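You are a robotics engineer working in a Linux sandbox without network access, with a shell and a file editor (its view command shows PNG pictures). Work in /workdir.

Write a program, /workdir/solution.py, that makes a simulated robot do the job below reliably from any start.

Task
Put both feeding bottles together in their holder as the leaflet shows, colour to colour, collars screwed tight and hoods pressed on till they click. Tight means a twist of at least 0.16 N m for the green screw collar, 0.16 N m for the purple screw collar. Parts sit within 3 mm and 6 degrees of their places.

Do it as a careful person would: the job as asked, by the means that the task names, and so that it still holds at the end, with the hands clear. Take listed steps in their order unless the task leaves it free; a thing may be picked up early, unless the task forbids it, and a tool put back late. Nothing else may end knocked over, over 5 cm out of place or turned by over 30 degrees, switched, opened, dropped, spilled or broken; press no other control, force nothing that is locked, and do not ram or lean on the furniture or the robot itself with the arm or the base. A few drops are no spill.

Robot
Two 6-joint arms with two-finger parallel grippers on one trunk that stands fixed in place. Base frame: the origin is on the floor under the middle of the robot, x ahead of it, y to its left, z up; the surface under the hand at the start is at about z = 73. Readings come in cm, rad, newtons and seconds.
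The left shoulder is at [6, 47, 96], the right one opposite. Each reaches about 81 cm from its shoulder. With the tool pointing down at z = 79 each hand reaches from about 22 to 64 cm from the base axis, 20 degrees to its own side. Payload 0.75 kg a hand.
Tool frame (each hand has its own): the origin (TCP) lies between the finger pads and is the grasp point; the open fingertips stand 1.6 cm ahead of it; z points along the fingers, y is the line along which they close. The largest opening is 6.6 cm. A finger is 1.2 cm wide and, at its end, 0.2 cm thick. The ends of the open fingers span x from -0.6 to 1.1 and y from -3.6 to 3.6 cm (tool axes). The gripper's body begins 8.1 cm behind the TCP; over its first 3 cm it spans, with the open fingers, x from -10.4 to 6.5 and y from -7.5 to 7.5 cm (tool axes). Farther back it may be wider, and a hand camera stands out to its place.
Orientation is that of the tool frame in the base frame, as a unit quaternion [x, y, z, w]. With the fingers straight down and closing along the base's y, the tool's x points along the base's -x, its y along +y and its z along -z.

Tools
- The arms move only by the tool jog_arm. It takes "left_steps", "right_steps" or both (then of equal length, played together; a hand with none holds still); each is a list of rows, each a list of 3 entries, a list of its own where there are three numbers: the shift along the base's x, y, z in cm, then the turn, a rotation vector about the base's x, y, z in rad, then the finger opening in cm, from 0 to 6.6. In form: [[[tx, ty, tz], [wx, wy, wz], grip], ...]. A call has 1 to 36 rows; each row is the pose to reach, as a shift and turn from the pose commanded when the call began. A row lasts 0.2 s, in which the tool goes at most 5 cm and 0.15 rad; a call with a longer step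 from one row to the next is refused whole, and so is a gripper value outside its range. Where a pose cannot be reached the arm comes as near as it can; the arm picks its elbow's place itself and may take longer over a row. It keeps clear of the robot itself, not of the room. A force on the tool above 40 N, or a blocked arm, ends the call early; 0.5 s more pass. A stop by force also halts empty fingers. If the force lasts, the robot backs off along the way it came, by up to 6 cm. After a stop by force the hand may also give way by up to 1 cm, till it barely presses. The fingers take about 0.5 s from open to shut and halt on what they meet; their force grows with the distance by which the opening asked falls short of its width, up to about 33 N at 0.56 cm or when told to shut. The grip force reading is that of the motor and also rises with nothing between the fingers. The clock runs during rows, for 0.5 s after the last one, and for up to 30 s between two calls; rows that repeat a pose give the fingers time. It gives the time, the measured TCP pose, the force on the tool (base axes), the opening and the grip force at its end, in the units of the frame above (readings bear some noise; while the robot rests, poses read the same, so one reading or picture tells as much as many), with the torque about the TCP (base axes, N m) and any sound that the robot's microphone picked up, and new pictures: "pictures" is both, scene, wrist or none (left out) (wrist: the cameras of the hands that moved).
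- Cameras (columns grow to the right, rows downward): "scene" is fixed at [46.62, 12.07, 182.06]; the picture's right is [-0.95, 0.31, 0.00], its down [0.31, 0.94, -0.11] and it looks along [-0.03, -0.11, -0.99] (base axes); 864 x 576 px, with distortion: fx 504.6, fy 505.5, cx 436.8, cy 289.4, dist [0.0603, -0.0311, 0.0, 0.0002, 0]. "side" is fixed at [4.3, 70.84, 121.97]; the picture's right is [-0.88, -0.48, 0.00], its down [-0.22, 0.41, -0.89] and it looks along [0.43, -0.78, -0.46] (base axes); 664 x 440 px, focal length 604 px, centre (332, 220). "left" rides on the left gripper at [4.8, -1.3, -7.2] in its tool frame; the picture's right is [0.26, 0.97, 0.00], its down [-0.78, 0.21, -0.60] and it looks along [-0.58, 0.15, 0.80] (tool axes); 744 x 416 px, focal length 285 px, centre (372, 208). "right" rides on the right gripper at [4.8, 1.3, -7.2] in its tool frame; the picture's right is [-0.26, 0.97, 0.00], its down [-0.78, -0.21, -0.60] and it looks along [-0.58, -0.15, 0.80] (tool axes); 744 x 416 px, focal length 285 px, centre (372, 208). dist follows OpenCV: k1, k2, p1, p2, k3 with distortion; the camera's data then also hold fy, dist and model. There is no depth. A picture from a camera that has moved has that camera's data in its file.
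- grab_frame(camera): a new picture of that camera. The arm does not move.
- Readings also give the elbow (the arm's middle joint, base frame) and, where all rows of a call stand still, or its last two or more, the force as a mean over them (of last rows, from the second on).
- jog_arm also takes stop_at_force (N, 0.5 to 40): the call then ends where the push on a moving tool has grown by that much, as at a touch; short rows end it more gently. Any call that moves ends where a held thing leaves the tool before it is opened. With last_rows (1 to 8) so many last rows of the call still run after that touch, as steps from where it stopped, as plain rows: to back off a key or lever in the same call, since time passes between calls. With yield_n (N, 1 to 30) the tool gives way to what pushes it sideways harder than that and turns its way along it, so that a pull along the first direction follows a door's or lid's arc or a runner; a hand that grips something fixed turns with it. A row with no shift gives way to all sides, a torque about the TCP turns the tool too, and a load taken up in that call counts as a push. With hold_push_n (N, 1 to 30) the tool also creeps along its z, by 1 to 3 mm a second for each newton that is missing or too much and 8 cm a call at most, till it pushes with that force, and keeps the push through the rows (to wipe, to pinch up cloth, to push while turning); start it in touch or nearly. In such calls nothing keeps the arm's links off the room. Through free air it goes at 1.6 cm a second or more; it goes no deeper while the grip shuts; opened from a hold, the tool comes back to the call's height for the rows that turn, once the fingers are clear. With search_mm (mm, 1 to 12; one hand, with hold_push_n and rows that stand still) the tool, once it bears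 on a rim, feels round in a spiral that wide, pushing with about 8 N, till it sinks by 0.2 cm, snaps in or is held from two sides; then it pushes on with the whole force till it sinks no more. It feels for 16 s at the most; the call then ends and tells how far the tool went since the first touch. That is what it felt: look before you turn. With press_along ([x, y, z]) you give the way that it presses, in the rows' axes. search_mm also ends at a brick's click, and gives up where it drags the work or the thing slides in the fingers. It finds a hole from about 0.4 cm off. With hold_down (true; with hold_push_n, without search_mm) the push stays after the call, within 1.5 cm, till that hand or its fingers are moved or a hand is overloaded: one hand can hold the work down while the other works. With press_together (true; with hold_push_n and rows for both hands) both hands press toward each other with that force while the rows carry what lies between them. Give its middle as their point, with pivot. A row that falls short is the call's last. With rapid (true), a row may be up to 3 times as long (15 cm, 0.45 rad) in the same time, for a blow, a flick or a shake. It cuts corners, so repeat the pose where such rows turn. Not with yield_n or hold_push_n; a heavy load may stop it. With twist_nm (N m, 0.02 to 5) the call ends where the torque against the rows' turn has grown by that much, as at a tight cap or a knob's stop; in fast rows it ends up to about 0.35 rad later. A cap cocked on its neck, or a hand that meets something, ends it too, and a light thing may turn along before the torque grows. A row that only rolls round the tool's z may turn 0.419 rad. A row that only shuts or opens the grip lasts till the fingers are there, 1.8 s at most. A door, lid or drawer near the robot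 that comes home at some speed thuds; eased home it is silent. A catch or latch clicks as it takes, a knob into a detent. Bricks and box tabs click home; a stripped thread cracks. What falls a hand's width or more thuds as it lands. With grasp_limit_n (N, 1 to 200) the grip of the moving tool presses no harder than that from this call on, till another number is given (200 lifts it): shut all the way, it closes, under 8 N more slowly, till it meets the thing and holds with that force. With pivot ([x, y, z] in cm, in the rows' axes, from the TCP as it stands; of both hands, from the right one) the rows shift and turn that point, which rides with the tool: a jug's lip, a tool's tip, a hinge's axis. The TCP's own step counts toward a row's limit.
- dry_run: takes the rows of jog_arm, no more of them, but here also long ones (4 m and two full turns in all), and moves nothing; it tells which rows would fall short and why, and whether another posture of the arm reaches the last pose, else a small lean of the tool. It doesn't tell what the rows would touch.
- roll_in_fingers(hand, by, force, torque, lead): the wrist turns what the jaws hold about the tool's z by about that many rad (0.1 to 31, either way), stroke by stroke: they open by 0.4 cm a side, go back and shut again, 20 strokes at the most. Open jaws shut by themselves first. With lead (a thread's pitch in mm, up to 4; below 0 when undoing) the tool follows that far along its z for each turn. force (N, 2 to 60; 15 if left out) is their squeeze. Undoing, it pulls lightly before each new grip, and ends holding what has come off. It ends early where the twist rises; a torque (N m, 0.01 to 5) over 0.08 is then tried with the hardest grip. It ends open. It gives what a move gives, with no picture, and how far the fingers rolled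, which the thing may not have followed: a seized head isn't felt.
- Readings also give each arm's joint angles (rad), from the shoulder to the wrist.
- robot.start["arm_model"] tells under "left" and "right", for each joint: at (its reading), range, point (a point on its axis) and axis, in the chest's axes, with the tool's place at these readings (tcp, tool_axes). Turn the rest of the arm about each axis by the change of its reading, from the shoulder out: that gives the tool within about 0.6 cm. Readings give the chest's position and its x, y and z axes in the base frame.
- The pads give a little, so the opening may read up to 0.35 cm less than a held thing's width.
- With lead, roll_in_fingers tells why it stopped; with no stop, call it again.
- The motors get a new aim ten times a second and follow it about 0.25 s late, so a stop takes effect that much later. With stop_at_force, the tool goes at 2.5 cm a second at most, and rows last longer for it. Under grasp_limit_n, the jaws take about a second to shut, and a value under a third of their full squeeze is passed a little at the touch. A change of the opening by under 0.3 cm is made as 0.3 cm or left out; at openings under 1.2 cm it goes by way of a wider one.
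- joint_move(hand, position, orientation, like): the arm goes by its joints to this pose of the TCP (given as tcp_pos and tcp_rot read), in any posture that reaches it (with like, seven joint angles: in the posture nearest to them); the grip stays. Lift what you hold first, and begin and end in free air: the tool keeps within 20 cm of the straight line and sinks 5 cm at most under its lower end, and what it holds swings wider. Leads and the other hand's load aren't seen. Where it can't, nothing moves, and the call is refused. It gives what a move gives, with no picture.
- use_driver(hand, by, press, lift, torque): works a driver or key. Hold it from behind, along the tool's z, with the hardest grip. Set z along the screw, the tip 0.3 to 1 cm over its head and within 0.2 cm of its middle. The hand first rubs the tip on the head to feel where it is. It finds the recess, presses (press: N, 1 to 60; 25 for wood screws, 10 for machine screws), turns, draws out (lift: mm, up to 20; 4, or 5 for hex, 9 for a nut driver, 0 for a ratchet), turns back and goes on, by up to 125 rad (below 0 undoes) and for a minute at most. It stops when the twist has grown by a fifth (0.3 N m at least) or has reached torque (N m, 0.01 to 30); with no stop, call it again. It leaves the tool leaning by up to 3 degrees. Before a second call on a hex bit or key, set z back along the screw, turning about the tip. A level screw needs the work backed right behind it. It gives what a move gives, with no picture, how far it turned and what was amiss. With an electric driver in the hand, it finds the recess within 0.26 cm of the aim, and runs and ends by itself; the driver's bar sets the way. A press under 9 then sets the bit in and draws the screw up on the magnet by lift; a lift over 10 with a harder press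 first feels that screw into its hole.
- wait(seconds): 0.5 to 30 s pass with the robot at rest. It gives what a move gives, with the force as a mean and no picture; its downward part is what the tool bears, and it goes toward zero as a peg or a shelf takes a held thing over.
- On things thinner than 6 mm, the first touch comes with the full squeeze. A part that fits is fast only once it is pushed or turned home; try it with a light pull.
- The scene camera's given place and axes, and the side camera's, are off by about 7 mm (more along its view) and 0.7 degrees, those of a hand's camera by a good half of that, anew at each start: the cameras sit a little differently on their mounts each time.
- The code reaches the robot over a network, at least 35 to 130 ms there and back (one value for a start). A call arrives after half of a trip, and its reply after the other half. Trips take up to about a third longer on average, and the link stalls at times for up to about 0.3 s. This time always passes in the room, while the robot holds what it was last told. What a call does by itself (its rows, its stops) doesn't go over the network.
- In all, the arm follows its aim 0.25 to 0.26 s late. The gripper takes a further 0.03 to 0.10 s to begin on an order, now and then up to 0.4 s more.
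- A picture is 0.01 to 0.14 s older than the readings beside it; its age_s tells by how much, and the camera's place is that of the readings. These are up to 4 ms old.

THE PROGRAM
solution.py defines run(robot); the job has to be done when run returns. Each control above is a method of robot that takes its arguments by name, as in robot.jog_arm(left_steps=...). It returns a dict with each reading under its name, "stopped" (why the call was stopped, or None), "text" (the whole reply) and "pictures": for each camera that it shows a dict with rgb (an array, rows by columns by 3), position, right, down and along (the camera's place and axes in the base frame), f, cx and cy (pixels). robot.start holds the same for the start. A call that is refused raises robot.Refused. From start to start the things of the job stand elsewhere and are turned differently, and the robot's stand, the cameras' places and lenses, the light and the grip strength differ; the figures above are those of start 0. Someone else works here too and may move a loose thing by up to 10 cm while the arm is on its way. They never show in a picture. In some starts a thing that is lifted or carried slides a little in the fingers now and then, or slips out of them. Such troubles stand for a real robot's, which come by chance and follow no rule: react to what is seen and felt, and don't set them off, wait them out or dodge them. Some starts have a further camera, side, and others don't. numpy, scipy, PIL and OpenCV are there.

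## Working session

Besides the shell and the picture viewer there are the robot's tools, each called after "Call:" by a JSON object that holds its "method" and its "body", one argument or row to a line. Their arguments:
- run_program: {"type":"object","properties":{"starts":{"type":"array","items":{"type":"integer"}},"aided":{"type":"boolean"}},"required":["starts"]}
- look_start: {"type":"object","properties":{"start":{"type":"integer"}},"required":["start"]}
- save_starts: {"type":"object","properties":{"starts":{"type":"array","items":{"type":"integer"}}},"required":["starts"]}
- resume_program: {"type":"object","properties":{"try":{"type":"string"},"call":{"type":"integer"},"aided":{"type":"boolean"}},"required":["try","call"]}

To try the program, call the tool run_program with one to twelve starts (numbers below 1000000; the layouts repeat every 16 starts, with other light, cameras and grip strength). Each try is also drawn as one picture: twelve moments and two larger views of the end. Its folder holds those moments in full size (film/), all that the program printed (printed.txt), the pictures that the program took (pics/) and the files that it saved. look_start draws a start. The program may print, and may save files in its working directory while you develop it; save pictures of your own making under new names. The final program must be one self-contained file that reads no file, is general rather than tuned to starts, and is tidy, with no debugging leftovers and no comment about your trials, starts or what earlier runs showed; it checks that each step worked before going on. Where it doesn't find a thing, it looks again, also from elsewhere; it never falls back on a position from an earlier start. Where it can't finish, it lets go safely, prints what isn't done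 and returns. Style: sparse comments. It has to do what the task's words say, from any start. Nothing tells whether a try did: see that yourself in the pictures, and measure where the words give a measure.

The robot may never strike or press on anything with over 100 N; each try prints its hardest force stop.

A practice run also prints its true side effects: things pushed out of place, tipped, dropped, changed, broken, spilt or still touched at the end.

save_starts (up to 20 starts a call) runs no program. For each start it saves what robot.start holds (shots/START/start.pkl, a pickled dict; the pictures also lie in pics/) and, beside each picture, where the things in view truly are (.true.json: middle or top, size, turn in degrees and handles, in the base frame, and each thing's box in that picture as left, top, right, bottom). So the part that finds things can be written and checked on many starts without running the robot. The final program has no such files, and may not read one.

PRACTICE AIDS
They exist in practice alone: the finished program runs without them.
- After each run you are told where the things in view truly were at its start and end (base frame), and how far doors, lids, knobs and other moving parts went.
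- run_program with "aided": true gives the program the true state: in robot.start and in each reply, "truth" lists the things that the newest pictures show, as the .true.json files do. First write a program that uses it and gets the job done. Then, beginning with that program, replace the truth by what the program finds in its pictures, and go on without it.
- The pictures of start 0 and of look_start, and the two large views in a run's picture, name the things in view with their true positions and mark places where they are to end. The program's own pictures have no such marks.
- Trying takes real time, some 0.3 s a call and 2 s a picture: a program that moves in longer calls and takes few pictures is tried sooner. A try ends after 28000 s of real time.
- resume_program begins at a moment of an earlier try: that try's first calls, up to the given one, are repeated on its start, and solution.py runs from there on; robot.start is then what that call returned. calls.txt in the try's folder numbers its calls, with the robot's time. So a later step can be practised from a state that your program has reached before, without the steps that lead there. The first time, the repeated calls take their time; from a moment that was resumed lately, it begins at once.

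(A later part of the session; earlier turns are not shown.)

```bash
cd /workdir && wc -l src/*; cat src/7_job*
```

```text
   90 src/1_geom.py
  173 src/2_shapes.py
  222 src/3_vision.py
  209 src/4_arm.py
  287 src/5_world.py
  204 src/6_plan.py
  510 src/7_job.py
 1695 total


# ---------------------------------------------------------------- the job

TWIST, WOUND, STROKE, THREAD, SHOULDER_GAP = 0.21, -2.65, 4.9, 3 * np.pi, 4.6
TIPS = np.array([0.25, 0, 1.6])
SUNK = {'collar': 0.45, 'hood': 0.1}
PROBES = np.r_[np.zeros((2, 3)), 0.15 * turn(2, 2.4 * np.arange(6)) @ X]


class Job(Planner):

    def __init__(self, robot):
        super().__init__(robot)
        self.turned = dict.fromkeys(SETS, 0.0)

    def travel(self, arm, q):
        for other in self.arms:
            if other is not arm and q is not arm.home:
                self.park(other)
        if not arm.synced:
            arm.sync()
        arm.follow(self.route(arm, q))

    def park(self, arm):
        if abs(arm.q - arm.home).max() > 0.1:
            self.travel(arm, arm.home)

    def visit(self, arm, point, roll=0.0, lean=0.0):
        q = self.overlook(arm, point, roll, lean)
        if q is not None:
            self.travel(arm, q)
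        return q is not None

    def look(self, arm, *things, roam=False):
        """Take a picture, learn from all in it and tell whether some things are there (None: hidden)."""
        if arm.held and not self.holds(arm):
            raise Trouble(f'the {arm.held} is not in the hand')
        view = self.picture(arm)
        self.observe(view, things)
        return [self.inspect(view, thing, roam) for thing in things]

    def holds(self, arm):
        self.carry(arm)
        gap = arm.held.distance(apply(arm.tool(), PAD))[0]
        return arm.width > 0.4 and gap < (2.5 if arm.held is self.holder else 0.8)

    def overview(self):
        """Let the scene camera find what is missing or has been moved."""
        for arm in self.arms:
            self.park(arm)
            self.carry(arm)
        view, first = self.picture(), not self.table.any()
        if first:
            self.map_table(view)
        for thing, seen in self.observe(view, [arm.held for arm in self.arms]).items():
            if seen is False:
                self.inspect(view, thing)
        for thing in self.things:
            if thing.T is None:
                self.search(view, thing)
        if first:
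            self.add_pegs(view)

    def survey(self):
        """Find everything and learn the true geometry of both arms from views in varied postures."""
        self.overview()
        for thing in self.known():
            if thing.kind in RESTS:
                self.loosen(thing, LOOSE['part'] / 2)
        for arm in self.arms:
            near = [thing.centre() for thing in self.known(self.leaflet) if thing.centre()[1] * arm.side > 0]
            middle = np.mean(near or [arm.shoulder + [40, -15 * arm.side, -20]], 0)
            holder = middle if self.holder.T is None else self.holder.centre()
            for point, roll, lean in ((middle, 0, 0), (middle, 1.5, 0), (middle, 0, 0.6), (middle, -1.5, 0),
                                      (middle, -2.7, 0), (holder, -0.8, 0), ((middle + holder) / 2, 0.8, 0.3)):
                if self.visit(arm, point, roll * arm.side, lean):
                    self.look(arm)
                    self.check_bands(arm.view)
        if self.holder.T is None:
            self.find(self.holder)

    def find(self, thing):
        """Search from above, then with the hand cameras all over the table."""
        if thing.kind == 'collar':
            self.parts['hood', thing.colour].T = None  # It may have been mistaken for the collar.
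        self.overview()
        for arm in self.arms:
            for reach, swing in zip(*grid([45, 62, 32], [0.7, 0.2, -0.3, 1.1])):
                point = arm.shoulder * [1, 1, 0] + turn(2, -arm.side * swing) @ [reach, 0, TABLE]
                if thing.T is None and self.visit(arm, point):
                    view = self.picture(arm)
                    self.observe(view)
                    self.map_table(view)
                    self.search(view, thing)
        if thing.T is None:
            thing.phantoms = []
            raise Trouble(f'the {thing} is not to be found')

    def base_of(self, kind, colour):
        return self.holder if kind == 'bottle' else self.parts['bottle', colour]

    def seat_of(self, kind, colour):
        base = self.base_of(kind, colour)
        return base.T @ shift(RINGS[colour] * (base is self.holder) + SEATS[kind].height * Z)

    def misfit(self, part, seat):
        """How far a part is off a seat: sideways, in height and in tilt."""
        T = inverse(seat) @ part.T
        away = part.centre(T) - part.middle
        return norm(away[:2]), away[2], tilt_of(T)

    def examine(self, thing, roll):
        """Look down on a thing from close by, and forget it where it does not show."""
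        arm = self.nearest(thing.centre())
        if self.visit(arm, thing.centre(), roll) and not all(self.look(arm, thing, roam=True)):
            thing.refute()

    def make_room(self, thing):
        """Put aside the nearest loose part that may keep the hand from a thing."""
        others = [other for other in self.known(thing, *self.mounted) if other.kind in RESTS]
        for other in sorted(others, key=lambda other: norm(other.centre() - thing.centre()))[:2]:
            rests = [rest for rest in self.rests(other) if norm(other.centre(rest) - thing.centre()) > 15]
            if norm(other.centre() - thing.centre()) < 14 and self.plan(other, rests):
                plan = self.pick(other, rests)
                return self.lay(plan.arm, plan.goal)

    def approach(self, thing, goals, base):
        """Go to where a thing is seen and can be taken on its way to one of the goals. Returns the plan."""
        seen = False
        for attempt in range(8):
            if thing.T is None:
                self.find(thing)
            if not seen and (attempt or tilt_of(thing.T) > 0.5):
                self.examine(thing, (attempt + 1) % 3 - 1)
            plan = None if thing.T is None else self.plan(thing, goals, base)
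            if plan is None:
                if base and attempt % 2 and thing.T is not None:
                    self.make_room(thing)
                seen = False
                continue
            arm, gate = plan.arm, thing.T @ plan.grasp @ shift(-BACK * Z)
            away = difference(gate, arm.tool())
            if seen and norm(away[:3]) < 1.5 and norm(away[3:]) < 0.2:
                arm.settle(gate, tolerance=0.2)
                return plan
            arm.opening = plan.grip.opening
            self.travel(arm, arm.solve(gate)[0])
            seen, = self.look(arm, thing, roam=True)
            aside, above, _ = self.misfit(thing, goals[0])
            # What lies deeper than the seat is another part that has been fitted already.
            if not seen or base in self.mounted and aside < 2.5 and above < -0.6:
                thing.refute()
                seen = False
            elif tilt_of(thing.T) < 0.09 and thing.kind in RESTS:
                for ground in (TABLE, TABLE + 0.8):
                    if abs(thing.T[2, 3] - ground) < 0.3:
                        self.level(thing, ground)
        raise Trouble(f'there is no way to take the {thing}')

    def pick(self, thing, goals, base=None):
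        plan = self.approach(thing, goals, base)
        arm, target = plan.arm, thing.T @ plan.grasp
        arm.opening = plan.grip.opening
        arm.move(target @ shift(-1.2 * Z))
        if not all(self.look(arm, thing)) or norm(difference(thing.T @ plan.grasp, target)[:3]) > 0.7:
            raise Trouble(f'the {thing} was not where the hand went')
        target = thing.T @ plan.grasp
        arm.settle(target @ shift(-1.2 * Z), PAD, 0.1)
        arm.move(target, speed=0.4)
        arm.settle(target, PAD, 0.13)
        arm.jaws(0, plan.grip.force)
        if abs(arm.width - plan.grip.width) > 0.4:
            raise Trouble(f'the grip on the {thing} is wrong')
        self.carry(arm)
        self.loosen(thing, [0.08, 0.08, 0.04, 0.02, 0.02, 0.02])
        arm.held, arm.grip, arm.grasp, thing.phantoms = thing, plan.grip, plan.grasp, []
        arm.reload(thing is self.holder)
        arm.move(lift(4.5 if thing.kind == 'vent' else 3) @ arm.tool())
        self.look(arm, thing)
        return plan

    def aimed(self, arm, goal):
        """The tool pose that brings the held thing to a goal, without turning it about its own axis."""
        self.carry(arm)
        M = inverse(goal) @ arm.held.T
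        spin = np.arctan2(M[1, 0] - M[0, 1], M[0, 0] + M[1, 1]) if arm.held.kind in RESTS else 0
        return goal @ pose(turn(2, spin)) @ inverse(arm.held.T) @ arm.tool()

    def gate(self, arm, goal, base=None):
        """The best tool pose that holds the load in the free air over a goal, or None."""
        self.carry(arm)
        thing, clear = arm.held, SEATS[base and arm.held.kind].clear
        tools = goal @ spins(thing.kind) @ inverse(thing.T) @ arm.tool()
        cost = self.rate(arm, tools, arm.grip.opening, clear, [thing, base])
        return lift(clear) @ tools[cost.argmin()] if np.isfinite(cost.min()) else None

    def hover(self, arm, goal, base):
        """Carry the held thing to the free air over its goal, with a look at its base on the way."""
        sure, tried = base is None, []
        for _ in range(4):
            before = goal()
            gate = self.gate(arm, before, base)
            if gate is None:
                raise Trouble(f'the {arm.held} cannot be brought to its place as it is held')
            if sure:
                return self.travel(arm, arm.solve(gate)[0])
            self.travel(arm, self.vantage(arm, base, gate, tried))
            seen = self.look(arm, base, arm.held)[0]
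            sure = seen and norm(difference(goal(), before)[:3]) < 1.5
            if not seen:
                tried.append(arm.tool()[:3, 3])
                self.overview()
        raise Trouble(f'the place for the {arm.held} could not be made out')

    def sink(self, arm, target, rim):
        """Go down to a tool pose in short steps. Returns False where the load is caught on the rim."""
        for height in np.linspace(rim + 0.3, -0.1, 2 + round(rim / 0.45))[1:]:
            arm.move(lift(height) @ target, speed=0.15, free=False)
            above = arm.tool()[2, 3] - target[2, 3]
            if above - height > (0.35 if above > rim - 0.4 else 0.7):
                break
        return above < max(rim - 0.4, 0.3)

    def insert(self, arm, goal, base):
        """Lower the held part into its place. Where it catches on a rim, aim anew, and then feel round the aim."""
        self.hover(arm, goal, base)
        part, seat = arm.held, SEATS[arm.held.kind]
        self.look(arm, base, part)
        target = self.aimed(arm, goal())
        arm.settle(lift(seat.clear) @ target, tolerance=0.2)
        for offset in PROBES:
            arm.move(lift(seat.rim + 0.3) @ target, speed=0.5)
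            if self.look(arm, base, part)[1] is False:
                raise Trouble(f'the {part} is not seen over its place')
            target, foot = shift(offset) @ self.aimed(arm, goal()), (inverse(arm.tool()) @ part.T)[:3, 3]
            arm.settle(lift(seat.rim + 0.3) @ target, foot)
            if self.sink(arm, target, seat.rim) and self.look(arm, base, part)[1] is not False:
                aside, above, tilt = self.misfit(part, goal())
                if aside < (0.7 if base is self.holder else 0.35) and above < 0.45 and tilt < 0.12:
                    return
            self.loosen(base, NUDGE / 8)
        raise Trouble(f'the {part} does not go into its place')

    def lay(self, arm, rest):
        """Leave the held thing on the table. Where it does not show in the hand, feel for the table."""
        self.hover(arm, lambda: rest, None)
        doubt = 0 if all(self.look(arm, arm.held)) else 2.7
        target = self.aimed(arm, rest)
        arm.move(lift(doubt + 0.3) @ target, speed=0.5)
        arm.settle(lift(doubt + 0.3) @ target, tolerance=0.2)
        self.sink(arm, target, doubt)
        self.let_go(arm)

    def empty(self, arm):
        thing, arm.held = arm.held, None
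        if thing.kind == 'teat':
            thing.squash(Z, 1)
        arm.reload(thing is self.holder)
        return thing

    def let_go(self, arm):
        self.carry(arm)
        self.loosen(self.empty(arm), [0.15, 0.15, 0.2, 0.04, 0.04, 0.04])
        arm.jaws(arm.grip.opening)
        arm.back_off(-BACK * arm.tool()[:3, 2])

    def set_down(self, arm):
        """Leave the held thing at some free place on the table."""
        thing = arm.held
        here = [thing.resting(thing.centre(), 0, np.arctan2(thing.T[1, 0], thing.T[0, 0]), TABLE)]
        for height in (0, 0.5, 1.5):
            for rest in self.rests(thing) if thing.kind in RESTS else here:
                if self.gate(arm, lift(height) @ rest) is not None:
                    return self.lay(arm, lift(height) @ rest)
        raise Trouble(f'there is no place to leave the {thing}')

    def set_holder(self):
        for arm in self.arms:
            if arm.held:
                self.set_down(arm)
        if self.holder.T is None:
            self.find(self.holder)
        goals = self.holder_goals()
        if len(goals):
            plan = self.pick(self.holder, goals)
            self.lay(plan.arm, plan.goal)
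            self.level(self.holder, TABLE)
            if not all(self.look(plan.arm, self.holder)):
                self.overview()

    def fetch(self, part, colour):
        """Get a part in hand as it is needed, setting it down and taking it anew where one grasp won't do."""
        for _ in range(4):
            self.overview()
            seat = self.seat_of(part.kind, colour)
            plan = self.pick(part, [seat], self.base_of(part.kind, colour))
            if plan.goal is seat:
                return plan.arm
            self.lay(plan.arm, plan.goal)
        raise Trouble(f'the {part} cannot be taken as it is needed')

    def seated(self, arm, part, colour, sunk=0.0):
        """Look at a part from two sides and tell whether it sits in its place."""
        base = self.base_of(part.kind, colour)
        self.look(arm, base, part)
        self.travel(arm, self.vantage(arm, part, arm.tool()))
        seen = self.look(arm, base, part)[1]
        seat = lift(-sunk) @ self.seat_of(part.kind, colour)
        _, above, tilt = self.misfit(part, seat)
        if not seen or not -0.5 < above < 0.3 or tilt > 0.09:
            return False
        self.level(part, seat[2, 3])
        return self.misfit(part, seat)[0] < 0.25

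    def over(self, part, colour, opening):
        """Bring a hand straight above a part on a bottle, wound back. Returns the arm and its pose by height."""
        bottle = self.parts['bottle', colour]
        arm, tools = self.nearest(bottle.centre()), SPINS @ pose(turn(1, np.pi)) @ shift(-TIPS)
        q, room = arm.solve(bottle.T @ lift(SEATS['hood'].height + 4.5) @ tools)
        best = abs(q[:, 5] - WOUND).argmin()
        if room[best] < -0.05:
            raise Trouble(f'the {bottle} is out of reach')
        arm.opening = opening
        self.travel(arm, arm.solve(lift(3) @ arm.tool(q[best]))[0])
        if not any(self.look(arm, bottle, part)):
            self.overview()
            raise Trouble(f'the {part} is not seen on its bottle')
        return arm, lambda height: bottle.T @ lift(height) @ tools[best]

    def arrived(self, part, colour):
        """Whether a part that was left or lost on the way has come to sit in its place."""
        if part.T is None:
            self.overview()
        seat = self.seat_of(part.kind, colour)
        arm = self.nearest(seat[:3, 3])
        if part.T is not None and self.misfit(part, seat)[0] > 2 or not self.visit(arm, part.centre(seat)):
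            return False
        part.T, part.phantoms = None, [place for place in part.phantoms if norm(place - part.centre(seat)) > 5]
        self.look(arm, self.base_of(part.kind, colour))
        if self.adopt(arm.view, part, self.perches(arm.view, part, seat), 0.3):
            self.travel(arm, self.vantage(arm, part, pose(arm.tool()[:3, :3], part.centre(seat) + 8 * Z)))
            if self.seated(arm, part, colour):
                return True
            if not self.measure(arm.view, part, 0.4):
                part.T = None
        return False

    def place(self, kind, colour):
        part, base = self.parts[kind, colour], self.base_of(kind, colour)
        arm = next((arm for arm in self.arms if arm.held is part), None)
        if not arm and (kind == 'hood' and self.clicked() or self.arrived(part, colour)):
            return
        arm = arm or self.fetch(part, colour)
        self.loosen(base, NUDGE / 8)
        self.insert(arm, lambda: self.seat_of(kind, colour), base)
        if kind == 'hood':
            self.snap(arm, (6, 12, 17, 21))
        self.let_go(arm)
        if not self.seated(arm, part, colour):
            raise Trouble(f'the {part} does not sit right')

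    def stroke(self, arm, collar):
        """Press on the collar's shoulder, so that the bottle stays, and turn. Returns whether the collar resisted."""
        arm.press(6)
        arm.jaws(0)
        if abs(arm.width - 4.05) > 0.35:
            raise Trouble(f'the grip on the {collar} is wrong')
        for _ in range(3):
            arm.press(30)
        try:
            arm.roll(STROKE, TIPS, twist_nm=TWIST)
        except Trouble as stop:
            if 'torque grew' not in str(stop):
                raise
            return True
        resists = arm.moment[2] > TWIST + 0.05
        arm.press(3)
        return resists

    def screw(self, colour):
        """Turn a collar down in strokes until it has resisted twice at the end of its thread."""
        bottle, collar = self.parts['bottle', colour], self.parts['collar', colour]
        arm, tool = self.over(collar, colour, SHOULDER_GAP)
        before = False
        for _ in range(6):
            shoulder = SEATS['collar'].height + 2 - SUNK['collar'] * min(self.turned[colour] / THREAD, 1)
            arm.move(tool(shoulder + 1))
            self.loosen(collar, [0.02, 0.02, 0.2, 0, 0, 0])
            if not any(self.look(arm, bottle, collar)):
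                raise Trouble(f'the {collar} is not seen on its bottle')
            arm.settle(tool(shoulder + 1), TIPS, 0.08)
            start = arm.q
            arm.move(tool(shoulder - 0.1), speed=0.3, free=False)
            resists = self.stroke(arm, collar)
            angle = arm.q[5] - start[5]
            self.turned[colour] += angle
            arm.jaws(6.2)
            arm.move(lift(1.7) @ arm.tool(), free=False)
            if before and resists and self.turned[colour] > THREAD - 1:
                arm.back_off(4 * Z)
                if self.seated(arm, collar, colour, SUNK['collar']):
                    return
                break
            before = resists
            arm.roll(-angle, TIPS)
            arm.jaws(SHOULDER_GAP)
        raise Trouble(f'the {collar} is not screwed down')

    def clicked(self):
        return any(sound in arm.heard for arm in self.arms for sound in ('snap', 'click'))

    def snap(self, arm, forces):
        """Press on a hood harder and harder until it clicks."""
        rest = arm.q
        for force in forces:
            if not self.clicked():
                arm.press(force)
        arm.drive([rest], free=False)

    def press_home(self, colour):
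        """Where a hood has not clicked yet, press on its dome with the fingertips."""
        hood, top = self.parts['hood', colour], SEATS['hood'].height + 4.2
        if not self.clicked():
            arm, tool = self.over(hood, colour, 2.0)
            arm.move(tool(top + 0.8))
            arm.settle(tool(top + 0.8), TIPS, 0.08)
            arm.move(tool(top - 0.2), speed=0.3, free=False)
            self.snap(arm, (6, 12, 18, 24, 29, 33, 34, 34))
            arm.back_off(4 * Z)
        if not self.clicked():
            raise Trouble(f'the {hood} does not click')

    def check_grip(self, arm):
        """Give up a thing that has slipped out or come down on something, and a collar that may have caught its thread."""
        arm.jaws(0, arm.grip.force)
        self.carry(arm)
        thing, slipped = arm.held, abs(arm.width - arm.grip.width) > 0.4
        gap = self.clearance(apply(thing.T, thing.skin()), [thing])
        if slipped and gap < 2.5 or thing.kind == 'collar' and gap < 1:
            self.loosen(self.empty(arm), LOOSE['part'])
        elif arm.width < 0.4:
            self.empty(arm).T = None

    def recover(self, regrip):
        """After a mishap, see what the hands still hold and draw them back into free air."""
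        for arm in self.arms:
            if not arm.synced:
                arm.sync()
            if arm.held:
                self.check_grip(arm)
            if arm.held:
                arm.back_off(4 * Z * (arm.tool()[2, 3] < 95))
                if not self.holds(arm):
                    arm.held.T = arm.tool() @ inverse(arm.grasp)
                if regrip or abs(arm.width - arm.grip.width) > 0.4:
                    self.set_down(arm)
            elif self.clearance(apply(arm.tool(), hand_points(arm.width)), []) < 3:
                arm.jaws(6.6)
                arm.back_off(-BACK * arm.tool()[:3, 2])

    def persist(self, step, *args):
        for attempt in range(9):
            try:
                if attempt:
                    self.recover(regrip=attempt % 3 == 0)
                return step(*args)
            except (Trouble, self.robot.Refused) as trouble:
                failure = trouble
        raise Trouble(failure)

    def fit(self, kind, colour):
        twins = [self.parts[kind, each] for each in SETS]
        if kind in ('vent', 'teat') and colour == SETS[0] and all(twin.T is not None for twin in twins):
            self.parts.update(zip([(kind, each) for each in SETS], sorted(twins, key=lambda twin: -twin.T[1, 3])))
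        part, base = self.parts[kind, colour], self.base_of(kind, colour)
        for arm in self.arms:
            arm.heard = ''
        self.persist(self.place, kind, colour)
        if kind in SUNK:
            self.persist(self.screw if kind == 'collar' else self.press_home, colour)
        if kind == 'bottle':
            self.mounted.append(part)
        else:
            base.pieces.append(Piece(SHAPES[kind], part.colour, lift(SEATS[kind].height - SUNK.get(kind, 0))))
            self.things.remove(part)

    def withdraw(self):
        self.recover(regrip=True)
        for arm in self.arms:
            self.park(arm)

    def run(self):
        steps = [(kind, colour) for kind in ORDER for colour in SETS]
        try:
            self.persist(self.survey)
            self.persist(self.set_holder)
            while steps:
                self.fit(*steps[0])
                del steps[0]
        except Trouble as trouble:
            print(f'Stopped because {trouble}. Not done:', ', '.join(f'{kind} ({colour} set)' for kind, colour in steps))
        try:
            self.persist(self.withdraw)
        except Trouble as trouble:
            print(f'The hands are not clear because {trouble}.')


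def run(robot):
    Job(robot).run()
```

```bash
cd /workdir && cat > solution.py <<'E'
def run(robot):
    print(robot.start['text'])
E
cat runs/053_start1057/printed.txt | head -40; echo ------; cat runs/054_start1057/printed.txt | head -40; echo -----; cat runs/055_start1057/printed.txt | head -40; ls runs/052_start1057/pics | sed -n 60,110p
```

```text
['taken'] None
------
['time: 365.1', 'right_tcp_pos: [43.33, -15.14, 96.55]', 'right_tcp_rot: [-0.447, 0.892, 0.023, 0.06]', 'right_force: [4.4, 3.5, 0.3]', 'right_moment: [0.04, 0.05, -0.04]', 'right_width: 1.06', 'right_grip_force: 18.4', 'right_joint angles: [0.7, 0.394, 0.0, 1.346, 0.017, 1.276, -0.232]', 'right_elbow: [19.01, -35.99, 121.41]', "right joints allow a turn about the tool's z of: [3.142, -2.793]"] None
-----
['time: 366.5', 'right_tcp_pos: [43.33, -15.14, 96.55]', 'right_tcp_rot: [-0.447, 0.892, 0.023, 0.06]', 'right_force: [4.0, 4.8, 0.3]', 'right_mean force: [4.23, 3.69, 0.11]', 'right_moment: [0.05, 0.02, -0.04]', 'right_width: 1.06', 'right_grip_force: 18.6', 'right_joint angles: [0.7, 0.393, 0.0, 1.347, 0.017, 1.276, -0.232]', 'right_elbow: [19.0, -36.0, 121.39]', "right joints allow a turn about the tool's z of: [3.142, -2.793]"] None
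086_left.png
089_left.json
089_left.png
106_left.json
106_left.png
109_left.json
109_left.png
112_left.json
112_left.png
114_scene.json
114_scene.png
116_right.json
116_right.png
118_right.json
118_right.png
127_right.json
127_right.png
134_right.json
134_right.png
138_right.json
138_right.png
145_scene.json
145_scene.png
147_right.json
147_right.png
149_right.json
149_right.png
153_right.json
153_right.png
159_right.json
159_right.png
162_right.json
162_right.png
164_right.json
164_right.png
174_right.json
174_right.png
183_right.json
183_right.png
199_right.json
199_right.png
203_right.json
203_right.png
205_right.json
205_right.png
207_scene.json
207_scene.png
209_left.json
209_left.png
213_left.json
213_left.png
```

Call:
{"method": "resume_program", "body": {
  "try": "052_start1057",
  "call": 226
}}

```text
start 1057: the program ran to its end; ended at 369 s after 0 calls; force stops 0; side effects: none; picture: runs/056_start1057/film.png
truly, at the start (base frame, cm): twin bottle holder middle [41.4, -4.6, 74.8], turned -50.0 degrees; green banded bottle middle [49.3, 30.1, 79.2], turned -50.0 degrees; blue vent tube middle [42.2, 42.0, 77.4], turned 108.0 degrees; amber teat middle [58.0, 28.2, 75.8], turned -7.0 degrees; purple banded bottle middle [66.7, -25.8, 75.5], turned 101.0 degrees; blue vent tube middle [63.0, -44.4, 77.4], turned 100.0 degrees; amber teat middle [36.9, -20.9, 75.6], turned -91.0 degrees; green screw collar middle [37.9, 23.8, 75.0], turned -17.0 degrees; green teat hood middle [55.1, 41.9, 75.1], turned 128.0 degrees; purple screw collar middle [33.1, -29.3, 74.3], turned 165.0 degrees; purple teat hood middle [41.7, -36.1, 75.9], turned 125.0 degrees; purple bottle board middle [49.0, -28.4, 74.9], turned -85.0 degrees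; green bottle board middle [48.9, 25.5, 74.9], turned -88.0 degrees
truly, at the end (base frame, cm): twin bottle holder middle [41.7, -1.4, 74.8], turned -69.0 degrees; green banded bottle middle [40.0, 3.0, 79.5], turned -89.0 degrees; blue vent tube middle [40.0, 3.0, 82.1], turned 69.0 degrees; amber teat middle [58.0, 28.2, 75.8], turned -7.0 degrees; purple banded bottle middle [43.4, -5.9, 79.5], turned 133.0 degrees; blue vent tube middle [33.9, -46.3, 78.7], turned -136.0 degrees; amber teat middle [36.9, -20.9, 75.6], turned -91.0 degrees; green screw collar middle [37.9, 23.8, 75.0], turned -17.0 degrees; green teat hood middle [55.1, 41.9, 75.1], turned 128.0 degrees; purple screw collar middle [33.1, -29.3, 74.3], turned 165.0 degrees; purple teat hood middle [41.7, -36.1, 75.9], turned 125.0 degrees; purple bottle board middle [49.0, -28.4, 74.9], turned -85.0 degrees
time: 369.4
left_tcp_pos: [24.14, 47.13, 104.74]
left_tcp_rot: [-0.003, 0.998, 0.0, 0.056]
left_force: [1.3, -1.3, 0.0]
left_moment: [0.0, -0.01, 0.02]
left_width: 4.79
left_grip_force: 0.1
left_joint angles: [-0.009, -0.672, 0.0, 2.196, 0.0, 1.508, -0.002]
left_elbow: [-7.98, 46.88, 123.2]
right_tcp_pos: [31.82, -42.14, 106.02]
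right_tcp_rot: [-0.127, 0.99, 0.004, 0.062]
right_force: [2.7, 0.6, 1.5]
right_moment: [0.02, 0.02, 0.06]
right_width: 0.0
right_grip_force: 12.5
right_joint angles: [0.187, -0.4, 0.0, 1.974, 0.0, 1.443, -0.068]
right_elbow: [-0.09, -48.19, 126.01]
right joints allow a turn about the tool's z of: [3.142, -2.967]
chest position: [-0.01, -0.02, 95.98]
chest axes: [[1.0, 0.0, 0.0], [0.0, 1.0, 0.0], [0.0, 0.0, 1.0]]
heard: thud
stopped in row 11 (right hand): the held thing left the tool; the commanded pose is now the measured one
```

```bash
cd /workdir && cp dev/solution_052.py solution.py && cat src/2_shapes.py && ls runs/052_start1057/pics | grep png | sed -n 50,75p | tr '\n' ' '
```

```text
# ---------------------------------------------------------------- shapes

OUTER, INNER, BAND = range(3)
AROUND = (np.arange(64) + 0.5) * 2 * np.pi / 64


class Lathe:
    """A turned shape. Its (radius, height) profile runs from the underside up the outside."""

    def __init__(self, profile, creases=(), bands=()):
        self.profile = np.array(profile, float)
        self.edges = np.diff(self.profile, axis=0)
        self.normals = unit(self.edges[:, ::-1] * [1, -1])
        self.convex = (self.normals[:-1] * self.edges[1:]).sum(1) < 0
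        self.creased = np.isin(np.arange(1, len(self.edges)), creases)
        self.bands = np.reshape(bands, (-1, 3))
        self.radius, self.low, self.high = self.profile[:, 0].max(), self.profile[:, 1].min(), self.profile[:, 1].max()
        counts = np.ceil(norm(self.edges) / 0.2).astype(int)
        self.owner = np.repeat(np.arange(len(counts)), counts)
        share = np.concatenate([(np.arange(n) + 0.5) / n for n in counts])
        self.samples = self.profile[self.owner] + share[:, None] * self.edges[self.owner]
        self.spacing = (norm(self.edges) / counts)[self.owner]

    def blocks(self, points, rays, near=0.0):
        (r, z), (dr, dz) = self.profile[:-1].T, self.edges.T
        dz = np.where(abs(dz) < 1e-3, 1e-3, dz)
        a0, a1 = r + dr / dz * (points[:, 2:] - z), dr / dz * rays[:, 2:]
        a = (rays[:, :2] ** 2).sum(1)[:, None] - a1 ** 2 + 1e-12
        b = (points[:, :2] * rays[:, :2]).sum(1)[:, None] - a0 * a1
        gap = b * b - a * ((points[:, :2] ** 2).sum(1)[:, None] - a0 ** 2)
        t = (np.multiply.outer([1, -1], np.sqrt(np.maximum(gap, 0))) - b) / a
        along = (points[:, 2:] + t * rays[:, 2:] - z) / dz
        return ((gap > 0) & (t > near) & (along >= 0) & (along <= 1)).any((0, 2))

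    def outline(self, eye):
        """Edge points seen from the eye, the stretch of edge at each, outward normals and roles."""
        def table(*columns):
            return np.stack(np.broadcast_arrays(*columns), 1)

        away, arc = norm(eye[:2]) + 1e-9, AROUND[1] - AROUND[0]
        level = (self.normals * (self.profile[:-1] - [0, eye[2]])).sum(1)
        facing = self.normals[:, :1] * away * np.cos(AROUND) > level[:, None]
        crease = facing[:-1] & facing[1:] & self.creased[:, None]
        i, k = np.nonzero((facing[:-1] != facing[1:]) & self.convex[:, None] | crease)
        rows = [table(*self.profile[i + 1].T, AROUND[k], *unit(self.normals[i] + self.normals[i + 1]).T,
                      0, 0, self.profile[i + 1, 0] * arc, crease[i, k] * INNER)]
        grazing = (level / np.maximum(self.normals[:, 0] * away, 1e-9))[self.owner]
        m = abs(grazing) < 1
        for side in (1, -1):
            rows.append(table(*self.samples[m].T, side * np.arccos(grazing[m]), *self.normals[self.owner[m]].T,
                              *(unit(self.edges[self.owner[m]]).T * self.spacing[m]), 0, OUTER))
        for r, z, up in self.bands:
            rows.append(table(r + 0.03, z, AROUND[away * np.cos(AROUND) > 1.5 * r], 0.02, up, 0, 0, r * arc, BAND))
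        r, z, angle, nr, nz, tr, tz, ta, roles = np.concatenate(rows).T
        R = turn(2, angle + np.arctan2(eye[1], eye[0]))
        points, normals, tangents = ((R @ table(*v)[..., None])[..., 0] for v in ((r, 0, z), (nr, 0, nz), (tr, ta, tz)))
        rays = unit(eye - points)
        roles[(roles == OUTER) & self.blocks(points + 0.07 * normals, -rays)] = INNER
        seen = ~self.blocks(points + 0.02 * normals, rays)
        return points[seen], tangents[seen], normals[seen], roles[seen]

    def distance(self, points):
        r, z = norm(points[..., :2]), points[..., 2]
        beyond = np.stack([r - self.radius, np.maximum(self.low - z, z - self.high)], -1)
        return norm(np.maximum(beyond, 0)) + np.minimum(beyond.max(-1), 0)

    def skin(self):
        z, angle = grid(np.linspace(self.low, self.high, 4), AROUND[::8])
        return np.c_[self.radius * np.cos(angle), self.radius * np.sin(angle), z]


class Slab:
    """A flat block. Edges that face the eye show at the height front, the others at its top."""

    def __init__(self, length, width, high, front, low=0.0):
        self.half, self.low, self.high, self.front = np.array([length, width, 0]) / 2, low, high, front
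        self.radius = norm(self.half)
        self.normals = np.repeat([X, Y, -X, -Y], 40, axis=0)
        self.tangents = np.cross(Z, self.normals) * (2 * self.half - 1) / 40
        self.points = self.normals * self.half + self.tangents * np.tile(np.arange(40) - 19.5, 4)[:, None]

    def blocks(self, points, rays, near=0.0):
        t = (self.high - points[:, 2]) / (rays[:, 2] + 1e-9)
        return (t > near + 0.5) & (abs(points + t[:, None] * rays) < self.half)[:, :2].all(1)

    def outline(self, eye):
        heights = np.where((self.normals * (eye - self.points)).sum(1) > 0, self.front, self.high)
        return self.points + heights[:, None] * Z, self.tangents, self.normals, np.full(160, OUTER)

    def distance(self, points):
        beyond = abs(points - Z * (self.low + self.high) / 2) - self.half - Z * (self.high - self.low) / 2
        return norm(np.maximum(beyond, 0)) + np.minimum(beyond.max(-1), 0)

    def skin(self):
        return np.r_[self.points[::4] + self.low * Z, self.points[2::4] + self.high * Z]


SHAPES = {
    'bottle': Lathe([(0, 0), (2.45, 0.05), (2.5, 8.37), (2.04, 9.16), (1.97, 10.8), (1.72, 10.8), (1.66, 9.2),
                     (2.45, 8.3), (2.45, 0.2), (0, 0.2)], creases=(4, 8),
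                    bands=[(2.5, 0.36, -1), (2.5, 1.13, 1), (2.5, 7.15, -1), (2.5, 8.15, 1)]),
    'vent': Lathe([(0, 0), (0.41, 0), (0.41, 6.6), (1.47, 6.6), (1.62, 7.2), (1.95, 7.2), (1.95, 7.45), (0.58, 7.45),
                   (0.58, 8.8), (0, 8.8)], creases=(8,)),
    'teat': Lathe([(0, 0), (1.925, 0), (1.925, 0.22), (1.48, 0.22), (1.42, 1.44), (1.185, 1.94), (0.81, 2.25), (0.54, 2.44),
                   (0.61, 3.33), (0.51, 3.76), (0.28, 3.94), (0, 4)]),
    'collar': Lathe([(1.55, 2.0), (2.1, 2.0), (2.1, 0), (2.51, 0), (2.52, 1.96), (2.05, 1.96), (2.05, 2.52), (1.85, 2.65),
                     (1.55, 2.65), (1.55, 2.0)], creases=(2, 8)),
    'hood': Lathe([(0, 4), (1.4, 3.7), (2.15, 1.9), (2.15, 0), (2.47, 0), (2.48, 2.09), (1.54, 3.93), (0.92, 4.24),
                   (0, 4.27)], creases=(3, 5, 6)),
    'ring': Lathe([(0, 1), (3.1, 1), (3.1, 3.5), (2.85, 3.5), (2.58, 3.22), (2.58, 1), (0, 1)], creases=(5,)),
    'peg': Lathe([(0, 0.8), (1, 0.8), (1, 3.8), (0.5, 3.8), (0.5, 1), (0, 1)]),
    'plate': Slab(18.95, 8.47, 0.9, 0.45),
    'board': Slab(20, 21, 0.71, 0.25),
    'card': Slab(29.7, 42, 0, 0, low=-0.3),
    'prop': Slab(19.3, 42, 6, 0),
    'stand': Slab(45, 130, 85, 0),
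}
RINGS = {'green': -4.8 * X, 'purple': 4.8 * X}
CARD = pose(turn(1, -1.08), [7.0, 0, 13.3])
RESTS = {'bottle': (0, 90, 180), 'vent': (0, 78), 'teat': (0, 111), 'collar': (0, 90, 180), 'hood': (0, 90, 114, 180)}
SEEDS = {'leaflet': (['white'], 13, 9), 'holder': (['green', 'purple', 'white'], 2, 4), 'board': (['bamboo'], 0.8, 6),
         'bottle': (['white'], 5, 2), 'vent': ([None], 6, 1.5), 'teat': ([None], 2, 1.2), 'collar': ([None], 2, 1.8),
         'hood': ([None], 2, 1.8)}
LOOSE = {'part': np.array([1, 1, 0.5, 0.15, 0.15, 0.15]), 'leaflet': np.array([5, 5, 0.2, 0.02, 0.02, 0.2]),
         'holder': np.array([2, 2, 0.02, 0.002, 0.002, 0.2]), 'board': np.array([2, 2, 0.02, 0.002, 0.002, 0.2])}

Piece = namedtuple('Piece', 'shape colour offset')


class Thing:
    """A rigid thing made of pieces. T is its pose; None while its place is unknown."""

    def __init__(self, kind, colour, pieces=None):
        self.kind, self.colour = kind, colour
        self.pieces = pieces or [Piece(SHAPES[kind], colour, pose())]
        self.middle = apply(self.pieces[0].offset, Z * self.pieces[0].shape.high * (0.8 if kind == 'vent' else 0.5))[0]
        self.size = min(self.pieces[0].shape.radius, 8)
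        self.T, self.slot, self.phantoms = None, None, []

    def __str__(self):
        return f'{self.colour} {self.kind}'

    def centre(self, T=None):
        return apply(self.T if T is None else T, self.middle)[..., 0, :]

    def refute(self):
        """Note that the thing is not where it was taken to be."""
        self.phantoms.append(self.centre())
        self.T = None

    def moved(self, T, twist):
        centre = self.centre(T)
        return shift(centre) @ from_twist(twist) @ shift(-centre) @ T

    def squash(self, direction, share):
        local = direction @ self.T[:3, :3]
        self.pieces[0] = self.pieces[0]._replace(offset=pose(np.eye(3) - (1 - share) * np.outer(local, local)))

    def underside(self, T):
        r, z = self.pieces[0].shape.profile.T
        return T[2, 3] + (z * T[2, 2] - r * norm(T[:2, 2])).min()

    def resting(self, point, tilt, yaw, ground):
        T = pose(turn(2, yaw) @ turn(1, tilt))
        return shift([*(point - self.centre(T))[:2], ground - (self.underside(T) if self.kind in RESTS else 0)]) @ T

    def distance(self, points):
        return np.min([piece.shape.distance(apply(inverse(self.T @ piece.offset), points)) for piece in self.pieces], 0)

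    def skin(self):
        return np.concatenate([apply(piece.offset, piece.shape.skin()) for piece in self.pieces])

199_right.png 203_right.png 205_right.png 207_scene.png 209_left.png 213_left.png 217_left.png 220_left.png 222_left.png 224_left.png 237_left.png 240_left.png 242_left.png 244_scene.png 246_right.png 248_right.png 250_right.png 257_right.png 262_scene.png 264_right.png 266_scene.png 267_scene.png 269_left.png 271_left.png 273_left.png 275_left.png 
```

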